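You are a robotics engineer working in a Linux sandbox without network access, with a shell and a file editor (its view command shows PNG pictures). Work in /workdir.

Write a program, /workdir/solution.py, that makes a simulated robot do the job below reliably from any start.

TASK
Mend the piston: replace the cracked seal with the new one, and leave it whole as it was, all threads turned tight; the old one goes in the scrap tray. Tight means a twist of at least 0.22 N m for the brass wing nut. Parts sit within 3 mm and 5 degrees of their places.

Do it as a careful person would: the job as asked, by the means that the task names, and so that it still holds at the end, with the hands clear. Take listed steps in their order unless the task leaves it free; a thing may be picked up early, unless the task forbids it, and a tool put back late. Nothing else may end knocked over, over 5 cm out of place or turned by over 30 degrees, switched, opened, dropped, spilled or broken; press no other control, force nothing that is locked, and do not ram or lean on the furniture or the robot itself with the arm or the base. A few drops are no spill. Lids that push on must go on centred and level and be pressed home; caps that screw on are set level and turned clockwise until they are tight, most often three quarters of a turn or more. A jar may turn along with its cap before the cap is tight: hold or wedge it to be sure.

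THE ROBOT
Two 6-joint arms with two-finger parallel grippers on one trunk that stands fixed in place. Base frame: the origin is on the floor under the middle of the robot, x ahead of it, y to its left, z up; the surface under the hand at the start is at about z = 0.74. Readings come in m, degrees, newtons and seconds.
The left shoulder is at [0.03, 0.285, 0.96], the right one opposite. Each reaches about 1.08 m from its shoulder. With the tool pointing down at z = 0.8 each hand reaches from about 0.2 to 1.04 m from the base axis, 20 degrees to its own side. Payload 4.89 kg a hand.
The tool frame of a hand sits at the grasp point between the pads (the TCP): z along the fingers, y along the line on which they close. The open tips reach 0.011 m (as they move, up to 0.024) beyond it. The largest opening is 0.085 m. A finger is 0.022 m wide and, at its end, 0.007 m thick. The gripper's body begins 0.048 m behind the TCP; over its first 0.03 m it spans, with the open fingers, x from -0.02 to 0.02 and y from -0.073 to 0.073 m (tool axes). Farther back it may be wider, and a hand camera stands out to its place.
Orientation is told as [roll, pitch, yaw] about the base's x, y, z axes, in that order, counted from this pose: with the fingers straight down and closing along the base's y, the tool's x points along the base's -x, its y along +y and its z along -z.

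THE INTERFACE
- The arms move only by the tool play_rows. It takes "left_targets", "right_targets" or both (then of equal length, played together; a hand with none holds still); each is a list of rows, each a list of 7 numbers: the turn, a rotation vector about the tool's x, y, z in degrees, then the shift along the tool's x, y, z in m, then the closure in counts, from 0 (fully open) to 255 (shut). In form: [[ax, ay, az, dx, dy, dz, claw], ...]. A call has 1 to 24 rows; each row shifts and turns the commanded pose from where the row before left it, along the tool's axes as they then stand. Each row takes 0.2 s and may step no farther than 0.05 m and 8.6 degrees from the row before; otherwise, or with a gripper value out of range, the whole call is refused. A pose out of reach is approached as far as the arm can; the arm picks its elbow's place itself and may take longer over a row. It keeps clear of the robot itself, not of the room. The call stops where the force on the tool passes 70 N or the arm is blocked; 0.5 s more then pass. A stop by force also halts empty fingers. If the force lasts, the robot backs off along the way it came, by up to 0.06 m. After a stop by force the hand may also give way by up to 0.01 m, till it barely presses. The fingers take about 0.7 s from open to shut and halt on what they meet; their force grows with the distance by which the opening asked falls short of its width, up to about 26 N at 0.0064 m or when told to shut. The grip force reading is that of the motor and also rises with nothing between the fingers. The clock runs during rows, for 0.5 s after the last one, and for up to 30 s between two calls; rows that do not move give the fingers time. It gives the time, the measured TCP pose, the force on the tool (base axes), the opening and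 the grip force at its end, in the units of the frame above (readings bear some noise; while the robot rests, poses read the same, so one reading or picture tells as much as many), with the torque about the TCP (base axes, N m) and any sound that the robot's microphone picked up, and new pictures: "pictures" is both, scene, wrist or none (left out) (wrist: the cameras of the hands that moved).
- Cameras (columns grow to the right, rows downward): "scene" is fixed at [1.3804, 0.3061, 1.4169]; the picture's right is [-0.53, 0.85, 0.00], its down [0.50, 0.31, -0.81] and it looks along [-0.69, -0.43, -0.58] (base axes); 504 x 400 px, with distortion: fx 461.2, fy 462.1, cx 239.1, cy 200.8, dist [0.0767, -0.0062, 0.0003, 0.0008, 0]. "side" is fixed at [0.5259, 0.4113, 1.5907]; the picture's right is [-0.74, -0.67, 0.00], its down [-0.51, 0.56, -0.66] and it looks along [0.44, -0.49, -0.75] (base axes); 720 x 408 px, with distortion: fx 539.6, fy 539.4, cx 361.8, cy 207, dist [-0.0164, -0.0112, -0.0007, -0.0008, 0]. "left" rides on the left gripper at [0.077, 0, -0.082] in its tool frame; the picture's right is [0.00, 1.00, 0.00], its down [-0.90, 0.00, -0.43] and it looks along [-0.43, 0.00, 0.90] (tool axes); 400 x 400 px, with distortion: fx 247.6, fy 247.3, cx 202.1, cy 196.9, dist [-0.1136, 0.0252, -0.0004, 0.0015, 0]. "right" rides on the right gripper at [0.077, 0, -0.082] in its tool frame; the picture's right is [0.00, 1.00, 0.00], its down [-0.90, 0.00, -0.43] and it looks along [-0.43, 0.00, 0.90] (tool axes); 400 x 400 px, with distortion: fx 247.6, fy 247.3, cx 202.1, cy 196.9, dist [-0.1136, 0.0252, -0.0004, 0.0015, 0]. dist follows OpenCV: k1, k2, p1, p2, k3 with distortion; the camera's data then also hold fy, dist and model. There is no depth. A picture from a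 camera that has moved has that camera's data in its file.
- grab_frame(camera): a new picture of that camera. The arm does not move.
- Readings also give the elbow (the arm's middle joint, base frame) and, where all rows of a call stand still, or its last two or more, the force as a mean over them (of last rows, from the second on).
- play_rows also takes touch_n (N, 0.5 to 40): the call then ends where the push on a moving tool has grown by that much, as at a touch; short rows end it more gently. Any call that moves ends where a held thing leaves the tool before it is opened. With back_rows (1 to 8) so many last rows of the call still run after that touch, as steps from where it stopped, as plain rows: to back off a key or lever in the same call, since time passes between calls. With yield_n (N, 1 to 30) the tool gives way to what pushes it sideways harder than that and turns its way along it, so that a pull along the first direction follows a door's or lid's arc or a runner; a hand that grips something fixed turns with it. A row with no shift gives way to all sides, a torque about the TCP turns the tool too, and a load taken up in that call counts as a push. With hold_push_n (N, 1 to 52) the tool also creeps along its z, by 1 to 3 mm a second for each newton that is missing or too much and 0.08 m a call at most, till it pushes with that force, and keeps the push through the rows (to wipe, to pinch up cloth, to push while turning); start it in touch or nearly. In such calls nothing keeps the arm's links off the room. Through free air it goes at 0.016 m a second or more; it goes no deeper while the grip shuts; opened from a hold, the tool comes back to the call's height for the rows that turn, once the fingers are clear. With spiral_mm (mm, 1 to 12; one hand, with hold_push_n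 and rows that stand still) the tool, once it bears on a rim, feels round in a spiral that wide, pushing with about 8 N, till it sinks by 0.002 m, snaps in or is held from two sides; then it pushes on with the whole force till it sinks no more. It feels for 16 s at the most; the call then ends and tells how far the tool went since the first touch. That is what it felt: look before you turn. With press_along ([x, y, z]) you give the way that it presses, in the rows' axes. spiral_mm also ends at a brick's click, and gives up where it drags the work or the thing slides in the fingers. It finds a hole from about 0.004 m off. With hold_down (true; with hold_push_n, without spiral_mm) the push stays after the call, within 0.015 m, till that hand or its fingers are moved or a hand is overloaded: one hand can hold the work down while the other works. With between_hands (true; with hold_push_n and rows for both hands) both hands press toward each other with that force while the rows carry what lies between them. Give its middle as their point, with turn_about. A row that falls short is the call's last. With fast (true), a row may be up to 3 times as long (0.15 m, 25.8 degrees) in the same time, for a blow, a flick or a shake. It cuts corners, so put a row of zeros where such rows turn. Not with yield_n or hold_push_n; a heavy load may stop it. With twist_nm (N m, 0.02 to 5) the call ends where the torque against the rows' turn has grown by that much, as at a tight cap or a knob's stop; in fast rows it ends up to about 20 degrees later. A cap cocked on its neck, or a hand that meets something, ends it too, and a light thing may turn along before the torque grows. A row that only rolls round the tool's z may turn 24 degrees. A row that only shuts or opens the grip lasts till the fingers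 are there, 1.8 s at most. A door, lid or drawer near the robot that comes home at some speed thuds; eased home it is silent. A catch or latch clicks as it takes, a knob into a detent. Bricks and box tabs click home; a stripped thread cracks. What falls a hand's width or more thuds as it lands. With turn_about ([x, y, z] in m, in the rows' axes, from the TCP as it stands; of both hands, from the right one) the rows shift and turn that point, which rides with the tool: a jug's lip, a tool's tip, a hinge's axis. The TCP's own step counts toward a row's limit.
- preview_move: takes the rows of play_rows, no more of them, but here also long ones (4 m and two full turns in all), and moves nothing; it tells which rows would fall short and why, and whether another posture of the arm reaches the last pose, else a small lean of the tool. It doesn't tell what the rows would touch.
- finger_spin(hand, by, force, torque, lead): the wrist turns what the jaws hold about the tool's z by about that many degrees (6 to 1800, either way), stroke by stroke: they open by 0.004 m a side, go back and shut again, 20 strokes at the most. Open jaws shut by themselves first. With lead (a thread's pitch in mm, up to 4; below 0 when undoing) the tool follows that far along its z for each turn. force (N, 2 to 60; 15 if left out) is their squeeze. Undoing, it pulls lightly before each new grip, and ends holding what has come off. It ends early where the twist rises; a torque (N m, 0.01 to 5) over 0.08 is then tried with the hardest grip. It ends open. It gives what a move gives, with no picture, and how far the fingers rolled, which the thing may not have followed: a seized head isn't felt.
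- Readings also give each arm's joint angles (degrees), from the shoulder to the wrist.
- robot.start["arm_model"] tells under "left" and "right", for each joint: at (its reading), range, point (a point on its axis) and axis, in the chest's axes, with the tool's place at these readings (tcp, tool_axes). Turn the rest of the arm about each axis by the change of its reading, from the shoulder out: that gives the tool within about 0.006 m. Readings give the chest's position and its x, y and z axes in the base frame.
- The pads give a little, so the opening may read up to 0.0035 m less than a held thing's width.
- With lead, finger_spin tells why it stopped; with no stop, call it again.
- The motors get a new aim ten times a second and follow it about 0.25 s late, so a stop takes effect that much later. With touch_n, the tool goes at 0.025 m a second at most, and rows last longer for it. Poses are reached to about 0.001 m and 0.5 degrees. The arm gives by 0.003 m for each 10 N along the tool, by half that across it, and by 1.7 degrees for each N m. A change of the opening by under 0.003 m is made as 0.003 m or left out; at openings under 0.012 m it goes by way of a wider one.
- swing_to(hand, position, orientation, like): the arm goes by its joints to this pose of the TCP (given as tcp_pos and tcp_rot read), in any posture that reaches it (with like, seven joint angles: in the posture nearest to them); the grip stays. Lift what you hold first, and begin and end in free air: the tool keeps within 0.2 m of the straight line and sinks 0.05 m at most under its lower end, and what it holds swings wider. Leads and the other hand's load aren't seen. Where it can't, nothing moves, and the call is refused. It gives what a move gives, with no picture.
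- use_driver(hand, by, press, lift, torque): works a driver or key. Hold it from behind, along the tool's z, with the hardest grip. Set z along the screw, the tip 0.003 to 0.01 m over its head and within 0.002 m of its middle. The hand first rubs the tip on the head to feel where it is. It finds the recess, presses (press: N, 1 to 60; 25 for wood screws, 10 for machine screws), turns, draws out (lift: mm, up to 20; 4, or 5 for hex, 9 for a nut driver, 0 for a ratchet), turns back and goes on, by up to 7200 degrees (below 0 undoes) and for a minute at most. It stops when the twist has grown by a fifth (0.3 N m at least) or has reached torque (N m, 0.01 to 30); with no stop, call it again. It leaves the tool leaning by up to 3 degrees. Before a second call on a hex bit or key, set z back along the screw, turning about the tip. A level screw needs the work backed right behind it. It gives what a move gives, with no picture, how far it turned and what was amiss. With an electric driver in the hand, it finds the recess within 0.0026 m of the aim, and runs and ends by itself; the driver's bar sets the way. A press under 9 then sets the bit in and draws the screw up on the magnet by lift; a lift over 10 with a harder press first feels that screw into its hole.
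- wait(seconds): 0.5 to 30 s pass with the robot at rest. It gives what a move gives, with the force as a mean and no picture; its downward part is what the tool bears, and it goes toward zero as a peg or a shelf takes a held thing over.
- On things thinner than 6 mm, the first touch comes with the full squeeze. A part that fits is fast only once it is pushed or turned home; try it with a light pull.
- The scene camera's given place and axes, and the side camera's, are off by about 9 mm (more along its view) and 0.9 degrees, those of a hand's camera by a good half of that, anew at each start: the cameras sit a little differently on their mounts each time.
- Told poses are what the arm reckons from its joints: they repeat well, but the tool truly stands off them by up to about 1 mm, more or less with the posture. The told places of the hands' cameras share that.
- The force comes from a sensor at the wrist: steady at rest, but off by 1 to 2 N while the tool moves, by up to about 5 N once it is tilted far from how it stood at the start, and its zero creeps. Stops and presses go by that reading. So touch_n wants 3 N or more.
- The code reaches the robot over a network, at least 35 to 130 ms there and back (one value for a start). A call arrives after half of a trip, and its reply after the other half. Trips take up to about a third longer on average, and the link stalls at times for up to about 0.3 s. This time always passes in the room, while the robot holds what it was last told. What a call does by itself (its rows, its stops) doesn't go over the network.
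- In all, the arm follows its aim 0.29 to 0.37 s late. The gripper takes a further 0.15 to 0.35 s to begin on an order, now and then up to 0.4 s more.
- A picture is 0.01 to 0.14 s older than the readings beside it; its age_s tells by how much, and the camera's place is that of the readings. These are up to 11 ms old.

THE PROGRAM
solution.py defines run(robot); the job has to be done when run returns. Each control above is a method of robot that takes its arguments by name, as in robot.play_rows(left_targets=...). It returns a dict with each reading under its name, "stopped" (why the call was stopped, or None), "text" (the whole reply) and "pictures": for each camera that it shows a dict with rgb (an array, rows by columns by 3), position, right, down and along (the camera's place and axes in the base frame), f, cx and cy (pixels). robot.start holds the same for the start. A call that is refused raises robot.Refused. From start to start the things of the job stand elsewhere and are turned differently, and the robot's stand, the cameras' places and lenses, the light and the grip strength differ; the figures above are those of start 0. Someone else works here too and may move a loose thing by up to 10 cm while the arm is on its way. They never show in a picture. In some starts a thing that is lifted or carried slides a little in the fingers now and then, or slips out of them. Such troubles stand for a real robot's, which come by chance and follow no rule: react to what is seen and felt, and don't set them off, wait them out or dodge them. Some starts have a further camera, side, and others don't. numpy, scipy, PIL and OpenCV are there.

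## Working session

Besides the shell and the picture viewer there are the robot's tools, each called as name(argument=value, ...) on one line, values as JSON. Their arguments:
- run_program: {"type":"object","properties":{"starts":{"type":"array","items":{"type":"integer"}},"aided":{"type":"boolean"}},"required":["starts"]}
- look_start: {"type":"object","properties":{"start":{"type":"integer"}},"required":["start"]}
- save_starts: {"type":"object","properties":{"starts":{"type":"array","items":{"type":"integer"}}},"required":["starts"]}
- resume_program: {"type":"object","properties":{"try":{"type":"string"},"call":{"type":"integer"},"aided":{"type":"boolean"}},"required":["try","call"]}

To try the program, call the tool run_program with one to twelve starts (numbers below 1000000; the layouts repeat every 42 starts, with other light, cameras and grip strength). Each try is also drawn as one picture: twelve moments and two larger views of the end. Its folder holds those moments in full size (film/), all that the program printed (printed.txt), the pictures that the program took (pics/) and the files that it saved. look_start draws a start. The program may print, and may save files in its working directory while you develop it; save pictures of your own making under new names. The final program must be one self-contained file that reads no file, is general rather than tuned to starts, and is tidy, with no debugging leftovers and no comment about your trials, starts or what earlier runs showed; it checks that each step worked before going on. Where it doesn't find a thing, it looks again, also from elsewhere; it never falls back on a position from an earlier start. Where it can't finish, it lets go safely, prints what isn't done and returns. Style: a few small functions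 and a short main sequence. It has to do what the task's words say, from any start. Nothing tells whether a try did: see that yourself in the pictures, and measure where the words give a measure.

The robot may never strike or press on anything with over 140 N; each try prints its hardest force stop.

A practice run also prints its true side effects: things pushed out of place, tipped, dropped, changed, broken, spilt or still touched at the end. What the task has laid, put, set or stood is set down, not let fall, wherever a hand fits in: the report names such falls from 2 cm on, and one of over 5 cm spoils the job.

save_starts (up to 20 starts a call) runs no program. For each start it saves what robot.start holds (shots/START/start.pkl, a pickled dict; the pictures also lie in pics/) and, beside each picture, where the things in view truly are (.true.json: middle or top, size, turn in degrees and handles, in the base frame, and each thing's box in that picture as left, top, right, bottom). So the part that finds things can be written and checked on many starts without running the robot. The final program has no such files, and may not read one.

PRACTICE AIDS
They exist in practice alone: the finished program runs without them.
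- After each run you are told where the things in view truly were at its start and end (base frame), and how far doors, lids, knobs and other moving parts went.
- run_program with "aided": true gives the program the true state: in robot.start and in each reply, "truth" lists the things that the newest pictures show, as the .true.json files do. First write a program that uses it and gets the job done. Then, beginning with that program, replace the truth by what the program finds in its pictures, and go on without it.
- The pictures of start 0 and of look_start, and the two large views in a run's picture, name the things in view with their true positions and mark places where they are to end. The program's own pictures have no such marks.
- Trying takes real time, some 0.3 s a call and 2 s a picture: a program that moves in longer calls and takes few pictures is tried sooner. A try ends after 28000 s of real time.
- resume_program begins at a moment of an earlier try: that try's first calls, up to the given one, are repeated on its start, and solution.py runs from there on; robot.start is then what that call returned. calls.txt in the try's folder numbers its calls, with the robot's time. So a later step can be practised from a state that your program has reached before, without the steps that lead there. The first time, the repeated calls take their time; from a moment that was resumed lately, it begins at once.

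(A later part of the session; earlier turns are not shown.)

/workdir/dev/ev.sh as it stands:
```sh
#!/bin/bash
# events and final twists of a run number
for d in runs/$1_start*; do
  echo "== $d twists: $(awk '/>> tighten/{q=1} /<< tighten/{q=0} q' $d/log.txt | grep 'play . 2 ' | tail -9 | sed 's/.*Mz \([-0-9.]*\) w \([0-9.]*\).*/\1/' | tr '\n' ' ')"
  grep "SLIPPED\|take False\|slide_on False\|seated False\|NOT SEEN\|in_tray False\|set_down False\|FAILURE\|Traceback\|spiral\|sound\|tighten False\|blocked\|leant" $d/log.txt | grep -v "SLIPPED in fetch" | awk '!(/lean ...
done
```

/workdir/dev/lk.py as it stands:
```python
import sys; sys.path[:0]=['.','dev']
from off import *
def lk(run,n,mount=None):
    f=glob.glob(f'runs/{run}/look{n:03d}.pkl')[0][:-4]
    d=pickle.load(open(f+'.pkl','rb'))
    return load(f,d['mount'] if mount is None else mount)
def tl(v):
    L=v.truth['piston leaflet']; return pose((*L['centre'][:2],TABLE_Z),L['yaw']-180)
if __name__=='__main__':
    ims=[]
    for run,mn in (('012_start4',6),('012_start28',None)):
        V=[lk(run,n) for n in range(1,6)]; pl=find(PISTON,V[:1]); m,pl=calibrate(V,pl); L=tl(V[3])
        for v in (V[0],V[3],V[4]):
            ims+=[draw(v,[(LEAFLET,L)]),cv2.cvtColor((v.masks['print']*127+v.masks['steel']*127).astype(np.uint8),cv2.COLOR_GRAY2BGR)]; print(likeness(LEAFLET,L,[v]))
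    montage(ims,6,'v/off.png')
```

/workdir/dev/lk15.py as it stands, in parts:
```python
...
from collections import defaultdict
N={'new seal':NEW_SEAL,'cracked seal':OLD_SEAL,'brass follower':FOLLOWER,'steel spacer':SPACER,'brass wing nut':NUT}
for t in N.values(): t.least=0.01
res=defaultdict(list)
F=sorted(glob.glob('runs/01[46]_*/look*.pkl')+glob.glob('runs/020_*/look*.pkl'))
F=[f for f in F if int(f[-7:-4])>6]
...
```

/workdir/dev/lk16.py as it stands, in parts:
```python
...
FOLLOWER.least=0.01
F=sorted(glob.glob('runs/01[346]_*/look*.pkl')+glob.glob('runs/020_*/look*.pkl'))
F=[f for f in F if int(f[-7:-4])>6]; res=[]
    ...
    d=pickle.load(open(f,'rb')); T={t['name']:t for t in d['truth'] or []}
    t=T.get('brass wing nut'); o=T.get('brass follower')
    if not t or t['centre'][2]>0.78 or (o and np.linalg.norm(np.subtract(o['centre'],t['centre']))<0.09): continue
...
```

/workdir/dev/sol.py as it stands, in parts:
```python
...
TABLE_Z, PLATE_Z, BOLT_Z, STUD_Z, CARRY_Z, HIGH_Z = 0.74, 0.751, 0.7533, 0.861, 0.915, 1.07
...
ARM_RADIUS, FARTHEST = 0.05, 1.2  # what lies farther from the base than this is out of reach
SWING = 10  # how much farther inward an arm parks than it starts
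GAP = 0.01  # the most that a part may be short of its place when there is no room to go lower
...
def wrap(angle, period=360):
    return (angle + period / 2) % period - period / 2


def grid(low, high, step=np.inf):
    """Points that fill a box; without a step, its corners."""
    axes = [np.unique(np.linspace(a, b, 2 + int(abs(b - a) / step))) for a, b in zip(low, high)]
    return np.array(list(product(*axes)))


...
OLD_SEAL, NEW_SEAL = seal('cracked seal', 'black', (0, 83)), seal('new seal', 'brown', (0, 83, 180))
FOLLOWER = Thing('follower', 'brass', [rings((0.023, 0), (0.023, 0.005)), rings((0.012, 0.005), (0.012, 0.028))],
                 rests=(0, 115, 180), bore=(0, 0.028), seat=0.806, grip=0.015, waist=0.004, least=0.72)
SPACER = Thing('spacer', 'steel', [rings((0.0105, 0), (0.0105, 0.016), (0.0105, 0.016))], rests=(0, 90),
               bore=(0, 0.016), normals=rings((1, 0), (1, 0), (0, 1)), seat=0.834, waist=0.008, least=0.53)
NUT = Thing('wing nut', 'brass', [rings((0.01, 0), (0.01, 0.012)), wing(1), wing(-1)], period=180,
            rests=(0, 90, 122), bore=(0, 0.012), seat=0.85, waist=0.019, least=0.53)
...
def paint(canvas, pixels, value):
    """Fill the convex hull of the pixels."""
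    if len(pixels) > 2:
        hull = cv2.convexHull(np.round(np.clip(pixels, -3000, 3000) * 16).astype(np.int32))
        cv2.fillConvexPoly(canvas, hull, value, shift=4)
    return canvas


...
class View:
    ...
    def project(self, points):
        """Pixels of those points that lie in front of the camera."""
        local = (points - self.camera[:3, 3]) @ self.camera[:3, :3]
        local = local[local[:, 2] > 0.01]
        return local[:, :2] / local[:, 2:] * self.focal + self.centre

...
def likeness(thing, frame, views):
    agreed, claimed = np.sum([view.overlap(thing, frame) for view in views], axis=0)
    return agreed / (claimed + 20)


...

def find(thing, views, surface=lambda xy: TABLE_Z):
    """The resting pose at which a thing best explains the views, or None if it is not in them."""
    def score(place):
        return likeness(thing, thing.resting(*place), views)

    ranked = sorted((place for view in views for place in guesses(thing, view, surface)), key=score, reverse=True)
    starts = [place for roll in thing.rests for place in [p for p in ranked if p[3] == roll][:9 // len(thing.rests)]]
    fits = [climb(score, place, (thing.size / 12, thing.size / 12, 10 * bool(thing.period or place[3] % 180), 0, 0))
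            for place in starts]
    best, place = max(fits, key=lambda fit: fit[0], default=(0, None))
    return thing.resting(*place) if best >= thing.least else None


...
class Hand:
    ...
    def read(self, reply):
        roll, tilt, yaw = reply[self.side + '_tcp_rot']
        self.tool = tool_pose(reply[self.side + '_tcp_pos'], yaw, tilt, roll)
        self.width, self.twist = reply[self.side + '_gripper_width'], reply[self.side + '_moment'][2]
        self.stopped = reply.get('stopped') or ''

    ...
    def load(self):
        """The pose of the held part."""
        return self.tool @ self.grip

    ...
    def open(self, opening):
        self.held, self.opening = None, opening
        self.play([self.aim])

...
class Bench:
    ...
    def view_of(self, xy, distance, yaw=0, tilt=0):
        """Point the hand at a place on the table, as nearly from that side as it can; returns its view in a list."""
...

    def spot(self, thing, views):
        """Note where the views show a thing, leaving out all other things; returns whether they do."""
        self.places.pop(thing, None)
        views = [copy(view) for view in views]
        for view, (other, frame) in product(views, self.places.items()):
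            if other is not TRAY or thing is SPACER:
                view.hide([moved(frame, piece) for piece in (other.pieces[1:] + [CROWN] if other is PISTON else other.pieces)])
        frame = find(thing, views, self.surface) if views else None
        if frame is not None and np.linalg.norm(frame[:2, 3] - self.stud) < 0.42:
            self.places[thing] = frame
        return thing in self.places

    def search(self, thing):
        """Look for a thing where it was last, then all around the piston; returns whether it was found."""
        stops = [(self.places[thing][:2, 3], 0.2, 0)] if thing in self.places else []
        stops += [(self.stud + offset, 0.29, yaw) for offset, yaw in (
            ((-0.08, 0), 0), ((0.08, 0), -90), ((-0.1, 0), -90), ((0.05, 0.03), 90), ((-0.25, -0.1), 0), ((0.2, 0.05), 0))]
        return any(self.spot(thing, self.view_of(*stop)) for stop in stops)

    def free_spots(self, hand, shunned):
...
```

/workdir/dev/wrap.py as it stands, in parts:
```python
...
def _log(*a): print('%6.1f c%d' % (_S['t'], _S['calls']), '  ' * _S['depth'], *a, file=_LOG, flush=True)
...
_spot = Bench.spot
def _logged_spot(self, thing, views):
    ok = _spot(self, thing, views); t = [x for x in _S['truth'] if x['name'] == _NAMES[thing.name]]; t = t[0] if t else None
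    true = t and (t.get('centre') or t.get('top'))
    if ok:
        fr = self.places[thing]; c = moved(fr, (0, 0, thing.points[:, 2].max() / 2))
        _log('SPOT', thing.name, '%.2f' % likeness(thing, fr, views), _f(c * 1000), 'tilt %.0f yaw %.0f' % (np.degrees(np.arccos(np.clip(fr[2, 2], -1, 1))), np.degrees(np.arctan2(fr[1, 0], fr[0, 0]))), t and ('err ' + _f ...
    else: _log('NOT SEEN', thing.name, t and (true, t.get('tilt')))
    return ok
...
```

```bash
cd /workdir && for t in "wing nut" "spacer" "follower" "new seal" "cracked seal" "scrap tray"; do echo "$t: $(grep -h "SPOT $t" runs/01[46]_*/log.txt runs/020_*/log.txt | sed "s/.*SPOT $t \([0-9.]*\).*/\1/" | sort -n | head -22 | tr '\n' ' ')"; done
cat > dev/lk17.py <<'E'
from lk import *
N={'new seal':NEW_SEAL,'cracked seal':OLD_SEAL,'brass follower':FOLLOWER,'steel spacer':SPACER,'brass wing nut':NUT}
LE={t:t.least for t in N.values()}
for t in N.values(): t.least=0.01
F=sorted(glob.glob('runs/01[46]_*/look*.pkl')+glob.glob('runs/020_*/look*.pkl'))
F=[f for f in F if int(f[-7:-4])>6]; res={t.name:[] for t in N.values()}; t0=time.time()
for f in F[int(sys.argv[1])::2]:
    if time.time()-t0>520: print('cut'); break
    d=pickle.load(open(f,'rb')); T={t['name']:t for t in d['truth'] or []}; v=None
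    for name in ('brass wing nut','steel spacer'):
        t=T.get(name); X=N[name]
        if not t or t['centre'][2]>0.78: continue
        v=v or load(f[:-4],d['mount']); r=X.size*0.7
        px=v.project(np.array(t['centre'])+grid((-r,-r,-0.012),(r,r,0.02)))
        keep=paint(np.zeros_like(v.seen),px,1)
        if px.min()<0 or px.max()>400 or (keep*v.seen).sum()<0.97*keep.sum(): continue
        w=copy(v); w.masks={k:m*keep for k,m in v.masks.items()}
        fr=find(X,[w])
        res[X.name].append((0 if fr is None else round(float(likeness(X,fr,[w])),2),f[5:-4].replace('start','').replace('/look',':'),t.get('tilt'),round(float(np.linalg.norm(v.camera[:3,3]-t['centre'])),2)))
for k,l in res.items():
    if l: print(k,len(l),sorted(l)[:14])
E
(timeout 570 python3 dev/lk17.py 0 > /tmp/a0.txt 2>&1 &  timeout 570 python3 dev/lk17.py 1 > /tmp/a1.txt 2>&1; wait); cat /tmp/a0.txt /tmp/a1.txt | sort | cut -c1-630
```

```text
wing nut: 0.57 0.60 0.66 0.67 0.67 0.68 0.69 0.69 0.69 0.69 0.69 0.69 0.70 0.70 0.70 0.70 0.70 0.70 0.71 0.71 0.71 0.71 
spacer: 0.76 0.76 0.80 0.80 0.81 0.81 0.81 0.82 0.82 0.82 0.82 0.83 0.83 0.83 0.84 0.84 0.85 0.85 0.86 0.86 0.86 0.86 
follower: 0.84 0.84 0.86 0.87 0.88 0.89 0.89 0.89 0.90 0.90 0.90 0.90 0.90 0.90 0.90 0.90 0.90 0.90 0.90 0.90 0.90 0.90 
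new seal: 0.84 0.89 0.90 0.90 0.91 0.92 0.92 0.92 0.92 0.92 0.92 0.92 0.92 0.92 0.92 0.92 0.93 0.93 0.93 0.93 0.93 0.93 
cracked seal: 0.80 0.84 0.85 0.85 0.86 0.86 0.86 0.86 0.86 0.87 0.87 0.87 0.87 0.87 0.87 0.87 0.87 0.87 0.87 0.87 0.88 0.88 
scrap tray: 0.93 0.93 0.94 0.94 0.94 0.94 0.95 0.95 0.95 0.95 0.95 0.95 0.95 0.95 0.95 0.95 0.95 0.95 0.95 0.95 0.95 0.96 
spacer 46 [(0.52, '016_61:008', 0, 0.2), (0.58, '020_67:013', 0, 0.42), (0.58, '020_67:015', 0, 0.42), (0.6, '020_22:017', 0, 0.43), (0.61, '020_22:015', 0, 0.43), (0.61, '020_63:010', 0, 0.4), (0.7, '014_28:016', 0, 0.4), (0.7, '020_117:019', 0, 0.41), (0.71, '020_117:025', 0, 0.41), (0.73, '020_117:017', 0, 0.39), (0.73, '020_63:018', 0, 0.3), (0.74, '020_117:023', 0, 0.39), (0.74, '020_63:008', 0, 0.35), (0.76, '020_89:012', 0, 0.19)]
spacer 53 [(0.58, '020_67:010', 0, 0.42), (0.6, '020_22:014', 0, 0.43), (0.61, '020_22:024', 0, 0.43), (0.62, '020_63:007', 0, 0.41), (0.71, '020_63:009', 0, 0.38), (0.72, '020_94:011', 0, 0.37), (0.73, '020_117:016', 0, 0.44), (0.73, '020_117:022', 0, 0.44), (0.75, '014_9:010', 0, 0.35), (0.76, '020_66:013', 180, 0.39), (0.77, '020_116:009', 0, 0.32), (0.77, '020_117:018', 0, 0.4), (0.77, '020_63:017', 0, 0.25), (0.78, '020_87:014', 0, 0.22)]
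wing nut 41 [(0.4, '020_22:018', 0, 0.42), (0.46, '020_22:012', 0, 0.44), (0.48, '020_22:014', 0, 0.37), (0.49, '020_22:024', 0, 0.37), (0.5, '020_63:011', 0, 0.42), (0.5, '020_67:010', 0, 0.36), (0.55, '020_63:007', 0, 0.36), (0.56, '020_94:011', 0, 0.41), (0.57, '020_22:016', 0, 0.39), (0.58, '020_63:009', 0, 0.37), (0.6, '020_66:007', 0, 0.42), (0.62, '020_66:013', 0, 0.42), (0.65, '014_7:012', 0, 0.24), (0.66, '014_9:010', 0, 0.41)]
wing nut 53 [(0.43, '020_117:015', 0, 0.39), (0.43, '020_117:017', 0, 0.42), (0.43, '020_117:019', 0, 0.44), (0.43, '020_117:025', 0, 0.44), (0.44, '020_117:021', 0, 0.39), (0.44, '020_117:023', 0, 0.42), (0.46, '020_63:010', 0, 0.42), (0.48, '020_22:015', 0, 0.44), (0.49, '020_89:014', 0, 0.38), (0.5, '016_61:014', 0, 0.41), (0.5, '020_22:011', 0, 0.37), (0.51, '020_67:013', 0, 0.36), (0.52, '020_67:015', 0, 0.36), (0.53, '016_61:008', 0, 0.34)]
```

```bash
cd /workdir && python3 - <<'E'
s=open('dev/sol.py').read()
def rep(a,b,n=1):
    global s
    assert s.count(a)==n,(a,s.count(a)); s=s.replace(a,b)
rep("def find(thing, views, surface=lambda xy: TABLE_Z):","def find(thing, views, surface=lambda xy: TABLE_Z, leeway=0.0):")
rep("if best >= thing.least else None","if best >= thing.least - leeway else None")
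rep("    def spot(self, thing, views):","    def spot(self, thing, views, leeway=0.0):")
rep("find(thing, views, self.surface) if views","find(thing, views, self.surface, leeway) if views")
rep('''    def search(self, thing):
        """Look for a thing where it was last, then all around the piston; returns whether it was found."""
''','''    def look_for(self, thing, *stop):
        """Look for a thing from one place, and again from close by if it is in doubt; returns whether it is there."""
        views = self.view_of(*stop)
        return self.spot(thing, views) or (self.spot(thing, views, leeway=0.2)
                                           and self.spot(thing, self.view_of(self.places[thing][:2, 3], CLOSE)))

    def uncover(self, part, other):
        """Look for a part at another one's place, where it may have fallen and pushed that one away."""
        frame = self.places.pop(other)
        if not self.spot(part, self.view_of(frame[:2, 3], CLOSE)):
            self.places[other] = frame
        return part in self.places

    def search(self, thing):
        """Look for a thing where it was last, then all around the piston; returns whether it was found."""
''')
rep("""        return any(self.spot(thing, self.view_of(*stop)) for stop in stops)
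""","""        return (any(self.look_for(thing, *stop) for stop in stops)
                or any(self.uncover(thing, other) for other in list(self.places) if thing.seat and other.seat))
""")
rep("""SWING = 10 ""","""CLOSE = 0.16  # the hand's distance for a close look
SWING = 10 """)
open('dev/sol.py','w').write(s)
w=open('dev/wrap.py').read()
w=w.replace("def _logged_spot(self, thing, views):\n    ok = _spot(self, thing, views);","def _logged_spot(self, thing, views, leeway=0.0):\n    ok = _spot(self, thing, views, leeway);")
w=w.replace("else: _log('NOT SEEN'","elif not leeway: _log('NOT SEEN'")
open('dev/wrap.py','w').write(w)
E
for s in 87 66; do awk '/>> tighten/{q=1} q' runs/020_start$s/log.txt | tail -32 | cut -c1-135; done; sed -n 22,60p dev/base.py
```

```text
 623.0 c304        play r 1  [831.2 -61.0 874.6] [-24.9 -0.0] e [0.3 -0.7 0.1] F [0.2 0.0 -0.7] Mz 0.02 w 30.4 q4 44 
 624.2 c305        play r 2  [831.2 -60.9 874.6] [-24.9 -0.0] e [0.2 -0.6 0.1] F [0.4 0.1 -0.7] Mz 0.02 w 30.4 q4 44 
 625.1 c306        play r 1  [831.2 -61.0 874.6] [-27.9 -0.0] e [0.2 -0.6 0.1] F [0.2 -0.2 -0.6] Mz 0.01 w 30.4 q4 44 
 626.3 c307        play r 2  [831.2 -61.0 874.6] [-27.8 0.0] e [0.1 -0.6 0.1] F [0.5 -0.1 -0.7] Mz 0.01 w 30.4 q4 44 
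 627.2 c308        play r 1  [831.2 -61.0 874.6] [-30.6 -0.0] e [0.1 -0.6 0.1] F [0.5 0.5 -0.3] Mz 0.01 w 30.4 q4 44 
 628.4 c309        play r 2  [831.2 -61.0 874.6] [-30.6 -0.0] e [0.0 -0.6 0.1] F [0.4 0.7 -0.2] Mz 0.01 w 30.4 q4 44 
 629.3 c310        play r 1  [831.0 -60.3 874.6] [-33.6 -0.0] e [-0.2 0.2 0.1] F [-0.7 1.7 -0.3] Mz 0.05 w 30.8 q4 44 
 630.4 c311        play r 2  [831.0 -60.4 874.6] [-33.5 0.1] e [-0.2 0.1 0.1] F [-1.0 2.0 -0.3] Mz 0.07 w 30.8 q4 44 
 631.4 c312        play r 1  [830.9 -60.3 874.6] [-36.6 -0.0] e [-0.4 0.2 0.1] F [-2.3 2.1 -0.5] Mz 0.14 w 31.2 q4 44 
 632.5 c313        play r 2  [830.9 -60.3 874.6] [-36.6 0.1] e [-0.4 0.2 0.1] F [-2.3 2.6 -0.4] Mz 0.12 w 31.2 q4 44 
 633.5 c314        play r 1  [830.9 -60.3 874.6] [-39.5 0.1] e [-0.5 0.3 0.1] F [-2.2 2.5 -0.2] Mz 0.16 w 31.6 q4 44 
 635.6 c315        play r 2  [831.8 -60.4 874.0] [-39.9 -0.2] e [0.4 0.2 -0.5] F [0.3 0.2 -0.2] Mz 0.02 w 29.6 q4 44 
 636.6 c316        play r 1  [830.9 -60.7 874.3] [-42.7 -0.2] e [-0.5 -0.0 -0.2] F [0.3 0.0 -0.5] Mz 0.02 w 29.6 q4 44 
 637.7 c317        play r 2  [831.0 -60.8 874.4] [-42.7 -0.2] e [-0.4 -0.1 -0.1] F [0.3 0.2 -0.3] Mz 0.02 w 29.6 q4 44 
 638.7 c318        play r 1  [831.0 -60.8 874.5] [-45.7 -0.2] e [-0.4 0.0 0.0] F [0.4 0.8 -0.3] Mz 0.02 w 29.6 q4 44 
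 639.8 c319        play r 2  [831.0 -60.8 874.4] [-45.6 -0.2] e [-0.4 0.1 -0.1] F [0.2 0.8 -0.3] Mz 0.02 w 29.6 q4 44 
 640.8 c320        play r 1  [830.8 -60.3 874.4] [-48.6 -0.2] e [-0.6 0.6 -0.1] F [-0.4 1.2 -0.3] Mz 0.12 w 30.4 q4 44 
 641.9 c321        play r 2  [830.8 -60.3 874.4] [-48.6 -0.2] e [-0.6 0.7 -0.1] F [-0.5 2.1 -0.5] Mz 0.11 w 30.4 q4 44 
 642.9 c322        play r 1  [831.0 -60.3 874.3] [-51.1 -0.1] e [-0.4 0.8 -0.2] F [-1.9 2.1 -0.6] Mz 0.37 w 31.2 q4 44 
 644.0 c323        play r 2  [831.0 -60.3 874.3] [-51.2 -0.1] e [-0.4 0.8 -0.2] F [-1.6 2.1 -0.5] Mz 0.29 w 31.2 q4 44 
 644.9 c324        play r 1  [831.1 -60.3 874.3] [-53.9 -0.3] e [-0.3 0.9 -0.2] F [-1.3 2.8 -0.4] Mz 0.46 w 31.6 q4 44 
 646.1 c325        play r 2  [831.1 -60.3 874.3] [-54.0 -0.3] e [-0.3 1.0 -0.2] F [-2.6 2.6 -0.2] Mz 0.37 w 31.6 q4 44 
 647.0 c326        play r 1  [831.1 -60.5 874.3] [-57.0 -0.1] e [-0.3 0.9 -0.2] F [0.7 4.3 -1.0] Mz 0.54 w 31.6 q4 44 
 648.1 c327        play r 2  [831.1 -60.5 874.3] [-57.1 -0.1] e [-0.3 0.9 -0.2] F [0.3 4.0 -0.5] Mz 0.43 w 31.6 q4 44 
 649.9 c328        play r 1  [831.1 -60.4 874.3] [-57.2 -0.1] e [-0.3 1.0 -0.2] F [0.1 0.3 0.0] Mz 0.01 w 66.0 q4 44 
 651.2 c329        play r 3  [831.4 -61.9 915.4] [-57.7 -0.1] e [0.0 -0.5 0.4] F [-0.1 -0.1 -0.7] Mz 0.01 w 66.0 q4 40 
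 651.2 c329        << tighten True
 651.2 c329      << slide_on True
 651.2 c329  >> clear_away
 652.2 c330    play r 1  [831.4 -61.9 915.2] [-57.7 -0.1] e [0.0 -0.5 0.2] F [0.3 -0.2 -0.8] Mz 0.01 w 66.0 q4 40 
 656.6 c331    play r 17  [374.9 -254.6 1129.4] [0.1 -0.1] e [0.2 -1.1 -0.7] F [0.6 0.1 -0.1] Mz 0.01 w 66.0 q4 110 
 657.8 c332    play r 2  [374.2 -253.7 1130.4] [0.1 -0.0] e [-0.5 -0.2 0.3] F [0.7 0.2 -0.2] Mz 0.02 w 66.0 q4 110 
 552.4 c288        play l 2  [780.1 -10.5 875.3] [-28.6 -0.1] e [0.0 -0.1 0.0] F [0.3 0.7 0.1] Mz 0.00 w 30.4 q4 49 
 553.3 c289        play l 1  [780.1 -10.5 875.3] [-31.4 -0.1] e [-0.0 -0.1 0.0] F [0.2 0.5 0.6] Mz -0.01 w 30.4 q4 49 
 554.4 c290        play l 2  [780.1 -10.5 875.3] [-31.4 -0.1] e [0.0 -0.1 0.0] F [0.3 0.2 0.6] Mz -0.01 w 30.4 q4 49 
 555.4 c291        play l 1  [780.1 -10.5 875.3] [-34.6 -0.1] e [-0.0 -0.1 0.0] F [0.1 0.7 0.2] Mz 0.00 w 30.4 q4 49 
 556.5 c292        play l 2  [780.1 -10.5 875.3] [-34.5 -0.1] e [0.0 -0.1 0.0] F [0.0 0.5 0.1] Mz 0.00 w 30.4 q4 49 
 557.4 c293        play l 1  [780.1 -10.5 875.3] [-37.5 -0.1] e [-0.0 -0.1 0.0] F [0.1 0.6 0.4] Mz -0.01 w 30.4 q4 49 
 558.6 c294        play l 2  [780.1 -10.5 875.3] [-37.5 -0.1] e [0.0 -0.1 0.0] F [0.4 0.4 0.7] Mz 0.00 w 30.4 q4 49 
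 559.5 c295        play l 1  [780.1 -10.5 875.3] [-40.7 -0.1] e [-0.0 -0.1 0.0] F [-0.3 0.9 0.5] Mz -0.01 w 30.4 q4 49 
 560.7 c296        play l 2  [780.1 -10.5 875.3] [-40.7 -0.1] e [0.0 -0.1 0.0] F [-0.5 0.9 0.4] Mz -0.01 w 30.4 q4 49 
 561.6 c297        play l 1  [780.1 -10.4 875.3] [-43.3 -0.1] e [-0.0 0.0 0.0] F [0.2 1.4 0.2] Mz 0.02 w 30.4 q4 49 
 562.8 c298        play l 2  [780.1 -10.4 875.3] [-43.3 -0.1] e [0.0 0.0 0.0] F [0.0 1.4 0.6] Mz 0.02 w 30.4 q4 49 
 563.7 c299        play l 1  [780.1 -10.4 875.3] [-46.0 -0.1] e [-0.0 0.0 0.0] F [-0.6 0.6 0.0] Mz 0.19 w 31.3 q4 49 
 564.8 c300        play l 2  [780.1 -10.4 875.3] [-46.2 -0.1] e [0.0 0.0 0.0] F [-0.3 0.8 0.2] Mz 0.19 w 31.3 q4 49 
 565.8 c301        play l 1  [780.1 -10.4 875.2] [-49.0 -0.1] e [-0.0 0.0 -0.1] F [-0.4 0.4 0.7] Mz 0.26 w 31.6 q4 49 
 566.9 c302        play l 2  [780.1 -10.4 875.2] [-49.0 -0.1] e [0.0 0.0 -0.1] F [-0.3 0.6 0.3] Mz 0.18 w 31.6 q4 49 
 567.8 c303        play l 1  [780.1 -10.4 875.2] [-52.0 -0.1] e [-0.0 0.0 -0.1] F [0.4 0.1 -0.1] Mz 0.33 w 31.6 q4 49 
 569.0 c304        play l 2  [780.1 -10.4 875.2] [-52.1 -0.1] e [0.0 0.0 -0.1] F [0.2 0.5 -0.2] Mz 0.25 w 31.6 q4 49 
 570.7 c305        play l 1  [780.1 -10.5 875.5] [-54.7 -0.1] e [-0.0 -0.1 0.2] F [-0.6 0.0 0.9] Mz 0.46 w 24.4 q4 49 
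 571.6 c306        play l 2  [780.2 -10.5 875.5] [-55.8 -0.1] e [0.1 -0.1 0.2] F [-0.2 0.2 0.3] Mz 0.00 w 30.4 q4 49 stopped in row 2 (
 572.5 c307        play l 1  [780.2 -10.5 875.5] [-58.9 -0.1] e [-0.0 0.0 0.0] F [-0.1 0.6 0.4] Mz -0.01 w 30.4 q4 49 
 573.6 c308        play l 2  [780.2 -10.5 875.5] [-58.9 -0.1] e [0.0 0.0 0.0] F [-0.2 0.4 0.6] Mz -0.01 w 30.4 q4 49 
 574.6 c309        play l 1  [780.2 -10.5 875.4] [-61.5 -0.1] e [-0.0 0.0 -0.1] F [-0.2 0.5 0.3] Mz 0.05 w 30.7 q4 49 
 575.7 c310        play l 2  [780.2 -10.5 875.4] [-61.5 -0.1] e [0.0 0.0 -0.1] F [0.1 0.3 0.1] Mz 0.06 w 30.7 q4 49 
 577.4 c311        play l 1  [780.2 -10.5 875.4] [-63.9 -0.1] e [-0.0 0.0 -0.1] F [-1.3 0.3 1.2] Mz 0.49 w 31.9 q4 49 
 578.6 c312        play l 2  [780.2 -10.5 875.4] [-64.0 -0.2] e [0.0 0.0 -0.1] F [1.0 0.2 0.0] Mz 0.43 w 31.9 q4 49 
 580.1 c313        play l 1  [780.2 -10.5 875.4] [-64.7 -0.2] e [0.0 0.0 -0.1] F [-0.2 0.6 -0.1] Mz 0.00 w 66.4 q4 49 
 581.3 c314        play l 2  [780.3 -10.3 915.0] [-64.7 -0.2] e [0.1 0.2 0.0] F [0.2 0.3 0.0] Mz -0.01 w 66.4 q4 46 
 581.3 c314        << tighten True
 581.3 c314      << slide_on True
 581.3 c314  >> clear_away
 582.2 c315    play l 1  [780.3 -10.3 914.8] [-64.7 -0.1] e [0.1 0.3 -0.2] F [0.4 0.3 -0.2] Mz -0.01 w 66.4 q4 45 
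 586.5 c316    play l 17  [342.1 202.8 1129.8] [0.0 0.1] e [-0.3 0.1 0.0] F [0.2 0.3 -0.1] Mz -0.01 w 66.4 q4 110 
        r = s.take(s.robot.play_rows(**{s.side + '_targets': [[float(v) for v in r] for r in rows]}, **kw))
        for x in rows:
            s.cp = s.cp + s.cR @ np.array(x[3:6]); s.cR = s.cR @ rv(x[:3])
        if r['stopped'] or 'hold_push_n' in kw or 'yield_n' in kw: s.sync()
        return r
    def plan(s, p, R, step=0.04, turn=8., n=None):
        w = Rot.from_matrix(s.cR.T @ R).as_rotvec(degrees=True); d = np.array(p) - s.cp
        n = n or max(1, int(np.ceil(max(np.linalg.norm(d) / step, np.linalg.norm(w) / turn))))
        return [[*(w / n), *((s.cR @ rv(w * k / n)).T @ d / n), s.claw] for k in range(n)]
    def move(s, p, R=None, step=0.04, turn=8., still=0, **kw):
        R = s.cR if R is None else R
        rows = s.plan(p, R, step, turn) + [[0] * 6 + [s.claw]] * still
        for k in range(0, len(rows), 24):
            r = s.rows(rows[k:k + 24], **kw)
            if r['stopped']: break
        return r
    def by(s, d, **kw): return s.move(s.cp + np.array(d), **kw)
    def roll(s, deg, dz=0., per=22.5, **kw):
        n = int(np.ceil(abs(deg) / per))
        return s.rows([[0, 0, deg / n, 0, 0, dz / n, s.claw]] * n, **kw)
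    def still(s, n=3, **kw): return s.rows([[0] * 6 + [s.claw]] * n, **kw)
    def grip(s, claw, **kw):
        s.claw = claw
        return s.rows([[0] * 6 + [claw]], **kw)
    def snap(s, name, cam=None):
        r = s.robot.grab_frame(camera=cam or s.side)
        pic = r['pictures'][cam or s.side]
        pickle.dump(dict(pic=pic, p=s.p, R=s.R, w=s.w, truth=r.get('truth'), side=s.side), open(name + '.pkl', 'wb'))
        cv2.imwrite(name + '.png', pic['rgb'][:, :, ::-1])
        return r
def down(yaw, pitch=0., roll=0.):
    return rv([0, 0, yaw]) @ rv([0, pitch, 0]) @ rv([roll, 0, 0]) @ R0
def truth(r, name):
    t = r.get('truth') or []
    for x in t:
        if x['name'] == name: return x
```

```bash
cd /workdir && cp dev/sol.py dev/sol_v6.py && cat dev/sol.py dev/wrap.py > solution.py && python3 -c "import ast;ast.parse(open('solution.py').read())"
```

```text
(no output)
```

run_program(starts=[117,126,127,128,130,132,133,134,135,137,139,140], aided=true)

```text
start 117: the program ran to its end; ended at 676 s after 348 calls; force stops 0; side effects: none; picture: runs/021_start117/film.png
truly, at the start (base frame, m): new seal middle [0.718, 0.021, 0.749], turned 165.0 degrees; brass follower middle [0.83, -0.06, 0.82], turned 180.0 degrees; steel spacer middle [0.83, -0.06, 0.842], turned 180.0 degrees; brass wing nut middle [0.83, -0.06, 0.862], turned 180.0 degrees; cracked seal middle [0.83, -0.06, 0.811], turned 180.0 degrees; scrap top [1.01, -0.04, 0.744], turned 180.0 degrees; piston leaflet middle [0.79, -0.357, 0.873], turned -163.0 degrees
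truly, at the end (base frame, m): new seal middle [0.83, -0.06, 0.811], turned 165.0 degrees; brass follower middle [0.83, -0.06, 0.82], turned -176.0 degrees; steel spacer middle [0.83, -0.059, 0.842], turned 179.0 degrees; brass wing nut middle [0.83, -0.06, 0.862], turned 169.0 degrees; cracked seal middle [0.997, -0.039, 0.753], turned 60.0 degrees; scrap top [1.01, -0.04, 0.744], turned 180.0 degrees
The piston is mended.

start 126: the program ran to its end; ended at 632 s after 318 calls; force stops 0; side effects: none; picture: runs/021_start126/film.png
truly, at the start (base frame, m): new seal middle [0.693, -0.081, 0.749], turned -89.0 degrees; brass follower middle [0.83, -0.11, 0.82], turned 180.0 degrees; steel spacer middle [0.83, -0.11, 0.842], turned 180.0 degrees; brass wing nut middle [0.83, -0.11, 0.862], turned 180.0 degrees; cracked seal middle [0.83, -0.11, 0.811], turned 180.0 degrees; scrap top [1.01, -0.09, 0.744], turned 180.0 degrees; piston leaflet middle [0.883, -0.316, 0.873], turned 164.0 degrees
truly, at the end (base frame, m): new seal middle [0.83, -0.11, 0.811], turned -90.0 degrees; brass follower middle [0.83, -0.11, 0.82], turned 179.0 degrees; steel spacer middle [0.83, -0.11, 0.842], turned 171.0 degrees; brass wing nut middle [0.83, -0.11, 0.862], turned 169.0 degrees; cracked seal middle [0.997, -0.09, 0.753], turned -179.0 degrees; scrap top [1.01, -0.09, 0.744], turned 180.0 degrees
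The piston is mended.

start 127: the program ran to its end; ended at 572 s after 316 calls; force stops 0; side effects: none; picture: runs/021_start127/film.png
truly, at the start (base frame, m): new seal middle [0.612, -0.125, 0.749], turned -14.0 degrees; brass follower middle [0.78, -0.06, 0.82], turned 180.0 degrees; steel spacer middle [0.78, -0.06, 0.842], turned 180.0 degrees; brass wing nut middle [0.78, -0.06, 0.862], turned 180.0 degrees; cracked seal middle [0.78, -0.06, 0.811], turned 180.0 degrees; scrap top [0.96, -0.04, 0.744], turned 180.0 degrees; piston leaflet middle [0.901, -0.342, 0.873], turned 168.0 degrees
truly, at the end (base frame, m): new seal middle [0.78, -0.06, 0.811], turned -13.0 degrees; brass follower middle [0.78, -0.06, 0.82], turned -180.0 degrees; steel spacer middle [0.78, -0.06, 0.842], turned 171.0 degrees; brass wing nut middle [0.78, -0.06, 0.862], turned 171.0 degrees; cracked seal middle [0.96, -0.04, 0.753], turned 150.0 degrees; scrap top [0.96, -0.04, 0.744], turned 180.0 degrees
The piston is mended.

start 128: the program ran to its end; ended at 563 s after 308 calls; force stops 0; side effects: none; picture: runs/021_start128/film.png
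truly, at the start (base frame, m): new seal middle [0.636, 0.022, 0.749], turned -148.0 degrees; brass follower middle [0.78, 0.04, 0.82], turned -180.0 degrees; steel spacer middle [0.78, 0.04, 0.842], turned -180.0 degrees; brass wing nut middle [0.78, 0.04, 0.862], turned -180.0 degrees; cracked seal middle [0.78, 0.04, 0.811], turned 180.0 degrees; scrap top [0.96, 0.06, 0.744], turned 180.0 degrees
truly, at the end (base frame, m): new seal middle [0.78, 0.041, 0.811], turned -148.0 degrees; brass follower middle [0.78, 0.04, 0.82], turned 180.0 degrees; steel spacer middle [0.781, 0.04, 0.842], turned 180.0 degrees; brass wing nut middle [0.78, 0.04, 0.862], turned 167.0 degrees; cracked seal middle [0.932, 0.06, 0.753], turned 165.0 degrees; scrap top [0.96, 0.06, 0.744], turned -180.0 degrees
The piston is mended.

start 130: the program ran to its end; ended at 564 s after 304 calls; force stops 0; side effects: none; picture: runs/021_start130/film.png
truly, at the start (base frame, m): new seal middle [0.808, 0.087, 0.749], turned 16.0 degrees; brass follower middle [0.78, -0.01, 0.82], turned 180.0 degrees; steel spacer middle [0.78, -0.01, 0.842], turned 180.0 degrees; brass wing nut middle [0.78, -0.01, 0.862], turned 180.0 degrees; cracked seal middle [0.78, -0.01, 0.811], turned 180.0 degrees; scrap top [0.96, 0.01, 0.744], turned 180.0 degrees
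truly, at the end (base frame, m): new seal middle [0.78, -0.01, 0.811], turned 0.0 degrees; brass follower middle [0.779, -0.01, 0.82], turned -178.0 degrees; steel spacer middle [0.78, -0.01, 0.842], turned 180.0 degrees; brass wing nut middle [0.78, -0.01, 0.862], turned 169.0 degrees; cracked seal middle [0.959, 0.01, 0.753], turned 172.0 degrees; scrap top [0.96, 0.01, 0.744], turned 180.0 degrees
The piston is mended.

start 132: the program ran to its end; ended at 568 s after 307 calls; force stops 0; side effects: none; picture: runs/021_start132/film.png
truly, at the start (base frame, m): new seal middle [0.693, -0.085, 0.749], turned -87.0 degrees; brass follower middle [0.78, -0.01, 0.82], turned 180.0 degrees; steel spacer middle [0.78, -0.01, 0.842], turned 180.0 degrees; brass wing nut middle [0.78, -0.01, 0.862], turned 180.0 degrees; cracked seal middle [0.78, -0.01, 0.811], turned 180.0 degrees; scrap top [0.96, 0.01, 0.744], turned 180.0 degrees; piston leaflet middle [0.859, -0.272, 0.873], turned -180.0 degrees
truly, at the end (base frame, m): new seal middle [0.78, -0.01, 0.811], turned -87.0 degrees; brass follower middle [0.78, -0.011, 0.82], turned 180.0 degrees; steel spacer middle [0.779, -0.01, 0.842], turned 180.0 degrees; brass wing nut middle [0.78, -0.01, 0.862], turned 169.0 degrees; cracked seal middle [0.959, 0.01, 0.753], turned 165.0 degrees; scrap top [0.96, 0.01, 0.744], turned 180.0 degrees
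The piston is mended.

start 133: the program ran to its end; ended at 582 s after 308 calls; force stops 0; side effects: none; picture: runs/021_start133/film.png
truly, at the start (base frame, m): new seal middle [0.581, -0.119, 0.749], turned 131.0 degrees; brass follower middle [0.78, -0.11, 0.82], turned 180.0 degrees; steel spacer middle [0.78, -0.11, 0.842], turned 180.0 degrees; brass wing nut middle [0.78, -0.11, 0.862], turned 180.0 degrees; cracked seal middle [0.78, -0.11, 0.811], turned 180.0 degrees; scrap top [0.96, -0.09, 0.744], turned 180.0 degrees; piston leaflet middle [0.791, -0.315, 0.873], turned 178.0 degrees
truly, at the end (base frame, m): new seal middle [0.78, -0.11, 0.811], turned 131.0 degrees; brass follower middle [0.78, -0.111, 0.82], turned 180.0 degrees; steel spacer middle [0.779, -0.11, 0.842], turned 179.0 degrees; brass wing nut middle [0.78, -0.11, 0.862], turned 170.0 degrees; cracked seal middle [0.945, -0.09, 0.753], turned 135.0 degrees; scrap top [0.96, -0.09, 0.744], turned 180.0 degrees
The piston is mended.

start 134: the program ran to its end; ended at 578 s after 303 calls; force stops 0; side effects: none; picture: runs/021_start134/film.png
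truly, at the start (base frame, m): new seal middle [0.748, 0.018, 0.749], turned -178.0 degrees; brass follower middle [0.78, -0.11, 0.82], turned -180.0 degrees; steel spacer middle [0.78, -0.11, 0.842], turned -180.0 degrees; brass wing nut middle [0.78, -0.11, 0.862], turned -180.0 degrees; cracked seal middle [0.78, -0.11, 0.811], turned 180.0 degrees; scrap top [0.96, -0.09, 0.744], turned 180.0 degrees; piston leaflet middle [0.852, -0.281, 0.873], turned 173.0 degrees
truly, at the end (base frame, m): new seal middle [0.78, -0.11, 0.811], turned -178.0 degrees; brass follower middle [0.779, -0.11, 0.82], turned 180.0 degrees; steel spacer middle [0.78, -0.11, 0.842], turned 179.0 degrees; brass wing nut middle [0.78, -0.11, 0.862], turned 169.0 degrees; cracked seal middle [0.946, -0.09, 0.753], turned 135.0 degrees; scrap top [0.96, -0.09, 0.744], turned -180.0 degrees
The piston is mended.

start 135: the program ran to its end; ended at 608 s after 303 calls; force stops 0; side effects: none; picture: runs/021_start135/film.png
truly, at the start (base frame, m): new seal middle [0.682, -0.036, 0.749], turned 154.0 degrees; brass follower middle [0.78, -0.16, 0.82], turned 180.0 degrees; steel spacer middle [0.78, -0.16, 0.842], turned 180.0 degrees; brass wing nut middle [0.78, -0.16, 0.862], turned 180.0 degrees; cracked seal middle [0.78, -0.16, 0.811], turned 180.0 degrees; scrap top [0.96, -0.14, 0.744], turned 180.0 degrees; piston leaflet middle [0.719, -0.355, 0.873], turned 174.0 degrees
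truly, at the end (base frame, m): new seal middle [0.781, -0.16, 0.811], turned 154.0 degrees; brass follower middle [0.78, -0.161, 0.82], turned 179.0 degrees; steel spacer middle [0.779, -0.16, 0.842], turned 177.0 degrees; brass wing nut middle [0.78, -0.16, 0.862], turned 168.0 degrees; cracked seal middle [0.959, -0.14, 0.753], turned -180.0 degrees; scrap top [0.96, -0.14, 0.744], turned 180.0 degrees
The piston is mended.

start 137: the program ran to its end; ended at 567 s after 289 calls; force stops 0; side effects: none; picture: runs/021_start137/film.png
truly, at the start (base frame, m): new seal middle [0.681, 0.082, 0.749], turned -163.0 degrees; brass follower middle [0.78, -0.06, 0.82], turned 180.0 degrees; steel spacer middle [0.78, -0.06, 0.842], turned 180.0 degrees; brass wing nut middle [0.78, -0.06, 0.862], turned 180.0 degrees; cracked seal middle [0.78, -0.06, 0.811], turned 180.0 degrees; scrap top [0.96, -0.04, 0.744], turned 180.0 degrees; piston leaflet middle [0.705, -0.319, 0.873], turned -166.0 degrees
truly, at the end (base frame, m): new seal middle [0.78, -0.06, 0.811], turned -163.0 degrees; brass follower middle [0.779, -0.06, 0.82], turned 179.0 degrees; steel spacer middle [0.78, -0.06, 0.842], turned 177.0 degrees; brass wing nut middle [0.78, -0.06, 0.862], turned 173.0 degrees; cracked seal middle [0.959, -0.039, 0.753], turned 150.0 degrees; scrap top [0.96, -0.04, 0.744], turned 180.0 degrees
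The piston is mended.

start 139: the program ran to its end; ended at 554 s after 304 calls; force stops 0; side effects: none; picture: runs/021_start139/film.png
truly, at the start (base frame, m): new seal middle [0.612, -0.011, 0.749], turned -123.0 degrees; brass follower middle [0.78, -0.06, 0.82], turned 180.0 degrees; steel spacer middle [0.78, -0.06, 0.842], turned 180.0 degrees; brass wing nut middle [0.78, -0.06, 0.862], turned 180.0 degrees; cracked seal middle [0.78, -0.06, 0.811], turned 180.0 degrees; scrap top [0.96, -0.04, 0.744], turned 180.0 degrees; piston leaflet middle [0.704, -0.318, 0.873], turned -179.0 degrees
truly, at the end (base frame, m): new seal middle [0.78, -0.06, 0.811], turned -124.0 degrees; brass follower middle [0.78, -0.06, 0.82], turned 180.0 degrees; steel spacer middle [0.781, -0.06, 0.842], turned 179.0 degrees; brass wing nut middle [0.78, -0.06, 0.862], turned 171.0 degrees; cracked seal middle [0.959, -0.039, 0.753], turned 150.0 degrees; scrap top [0.96, -0.04, 0.744], turned 180.0 degrees
The piston is mended.

start 140: the program ran to its end; ended at 591 s after 307 calls; force stops 0; side effects: none; picture: runs/021_start140/film.png
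truly, at the start (base frame, m): new seal middle [0.763, 0.181, 0.749], turned -148.0 degrees; brass follower middle [0.78, 0.04, 0.82], turned 180.0 degrees; steel spacer middle [0.78, 0.04, 0.842], turned 180.0 degrees; brass wing nut middle [0.78, 0.04, 0.862], turned 180.0 degrees; cracked seal middle [0.78, 0.04, 0.811], turned 180.0 degrees; scrap top [0.96, 0.06, 0.744], turned 180.0 degrees
truly, at the end (base frame, m): new seal middle [0.781, 0.039, 0.811], turned -148.0 degrees; brass follower middle [0.781, 0.04, 0.82], turned 180.0 degrees; steel spacer middle [0.78, 0.039, 0.842], turned 179.0 degrees; brass wing nut middle [0.78, 0.04, 0.862], turned 170.0 degrees; cracked seal middle [0.932, 0.06, 0.753], turned 165.0 degrees; scrap top [0.96, 0.06, 0.744], turned 180.0 degrees
The piston is mended.
```

```bash
cd /workdir; dev/ev.sh 021 150 | grep -v spiral; grep -v "play" runs/021_start117/log.txt | awk '$1>305 && $1<440' | cut -c1-150
```

```text
== runs/021_start117 twists: 0.09 0.12 0.17 0.20 0.21 0.28 0.34 0.38 0.48 
 382.1 c196        SLIPPED in pick_up
 399.8 c205          << take False
 415.8 c214          << take False
 450.4 c231        SLIPPED in pick_up
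== runs/021_start126 twists: 0.12 0.11 0.13 0.20 0.20 0.25 0.30 0.38 0.42 
== runs/021_start127 twists: 0.11 0.14 0.18 0.01 0.00 0.01 0.32 0.46 -0.01 
 289.8 c158        SLIPPED in pick_up
== runs/021_start128 twists: 0.07 0.14 0.14 0.19 0.22 0.27 0.31 0.38 0.46 
== runs/021_start130 twists: 0.10 0.13 0.18 0.18 0.23 0.27 0.32 0.38 0.42 
== runs/021_start132 twists: 0.13 0.08 0.11 0.15 0.20 0.24 0.31 0.36 0.43 
== runs/021_start133 twists: 0.09 0.10 0.11 0.17 0.20 0.24 0.30 0.32 0.42 
== runs/021_start134 twists: 0.14 0.16 0.18 0.23 0.27 0.32 0.36 0.40 0.45 
== runs/021_start135 twists: 0.09 0.11 0.10 0.19 0.21 0.28 0.31 0.37 0.44 
== runs/021_start137 twists: 0.15 0.15 0.03 0.01 0.03 0.15 0.36 0.43 0.03 
== runs/021_start139 twists: 0.11 0.14 0.16 0.21 0.27 0.31 0.35 0.42 -0.03 
== runs/021_start140 twists: 0.13 0.15 0.16 0.18 0.23 0.29 0.31 0.37 0.43 
 310.2 c157      << slide_on True
 310.2 c157    >> seated new seal
 317.3 c160      << seated True
 317.3 c160  >> refit follower
 317.3 c160    >> fetch follower
 317.3 c160      >> pick_up follower
 320.1 c162        look 14
 320.1 c162        SPOT follower 0.91 [651.8 -180.2 754.0] tilt 0 yaw 0 ('err [1.8 -0.2 0.0]', 0, -180.0)
 320.1 c162        >> take follower
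 326.3 c165          << take True
 328.4 c166    >> slide_on
 337.2 c170      << slide_on True
 337.2 c170    >> seated follower
 344.5 c174      << seated True
 344.5 c174  >> refit spacer
 344.5 c174    >> fetch spacer
 344.5 c174      >> pick_up spacer
 348.1 c177        look 15
 348.1 c177        SPOT spacer 0.88 [680.9 -90.0 748.0] tilt 0 yaw 0 ('err [0.9 -0.0 0.0]', 0, 180.0)
 348.1 c177        >> take spacer
 354.4 c180          << take True
 356.7 c181    >> slide_on
 363.8 c185      << slide_on True
 363.8 c185    >> seated spacer
 369.4 c188      << seated True
 369.4 c188  >> refit wing nut
 369.4 c188    >> fetch wing nut
 369.4 c188      >> pick_up wing nut
 371.8 c190        look 16
 371.8 c190        SPOT wing nut 0.71 [771.2 -180.6 752.2] tilt 0 yaw 180 ('err [1.2 -0.6 0.2]', 0, 179.0)
 371.8 c190        >> take wing nut
 379.3 c194          << take True
 382.1 c196        SLIPPED in pick_up
 382.1 c196      SLIPPED in fetch
 384.4 c198    look 17
 384.4 c198    SPOT wing nut 0.79 [769.7 -197.7 750.0] tilt 90 yaw -8 ('err [-0.3 1.3 0.0]', 90, 172.0)
 384.4 c198    >> fetch wing nut
 384.4 c198      >> pick_up wing nut
 389.0 c200        look 18
 389.0 c200        SPOT wing nut 0.86 [771.0 -198.8 750.0] tilt 90 yaw -7 ('err [1.0 0.2 0.0]', 90, 172.0)
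 389.0 c200        >> take wing nut
 399.8 c205          << take False
 399.8 c205      >> pick_up wing nut
 401.3 c207        look 19
 401.3 c207        SPOT wing nut 0.79 [867.1 -194.1 750.0] tilt 90 yaw 7 ('err [0.1 0.9 1.0]', 90, -178.0)
 401.3 c207      >> pick_up wing nut
 404.7 c209        look 20
 404.7 c209        SPOT wing nut 0.83 [868.8 -194.6 750.0] tilt 90 yaw 5 ('err [1.8 0.4 1.0]', 90, -178.0)
 404.7 c209        >> take wing nut
 415.8 c214          << take False
 415.8 c214      >> pick_up wing nut
 417.4 c216        look 21
 417.4 c216        SPOT wing nut 0.66 [867.8 -172.5 752.2] tilt 0 yaw 77 ('err [0.8 0.5 0.2]', 0, -104.0)
 417.4 c216        >> take wing nut
 425.4 c219          << take True
 427.6 c220      >> set_down
 438.7 c224        << set_down True
 438.7 c224      >> pick_up wing nut
```

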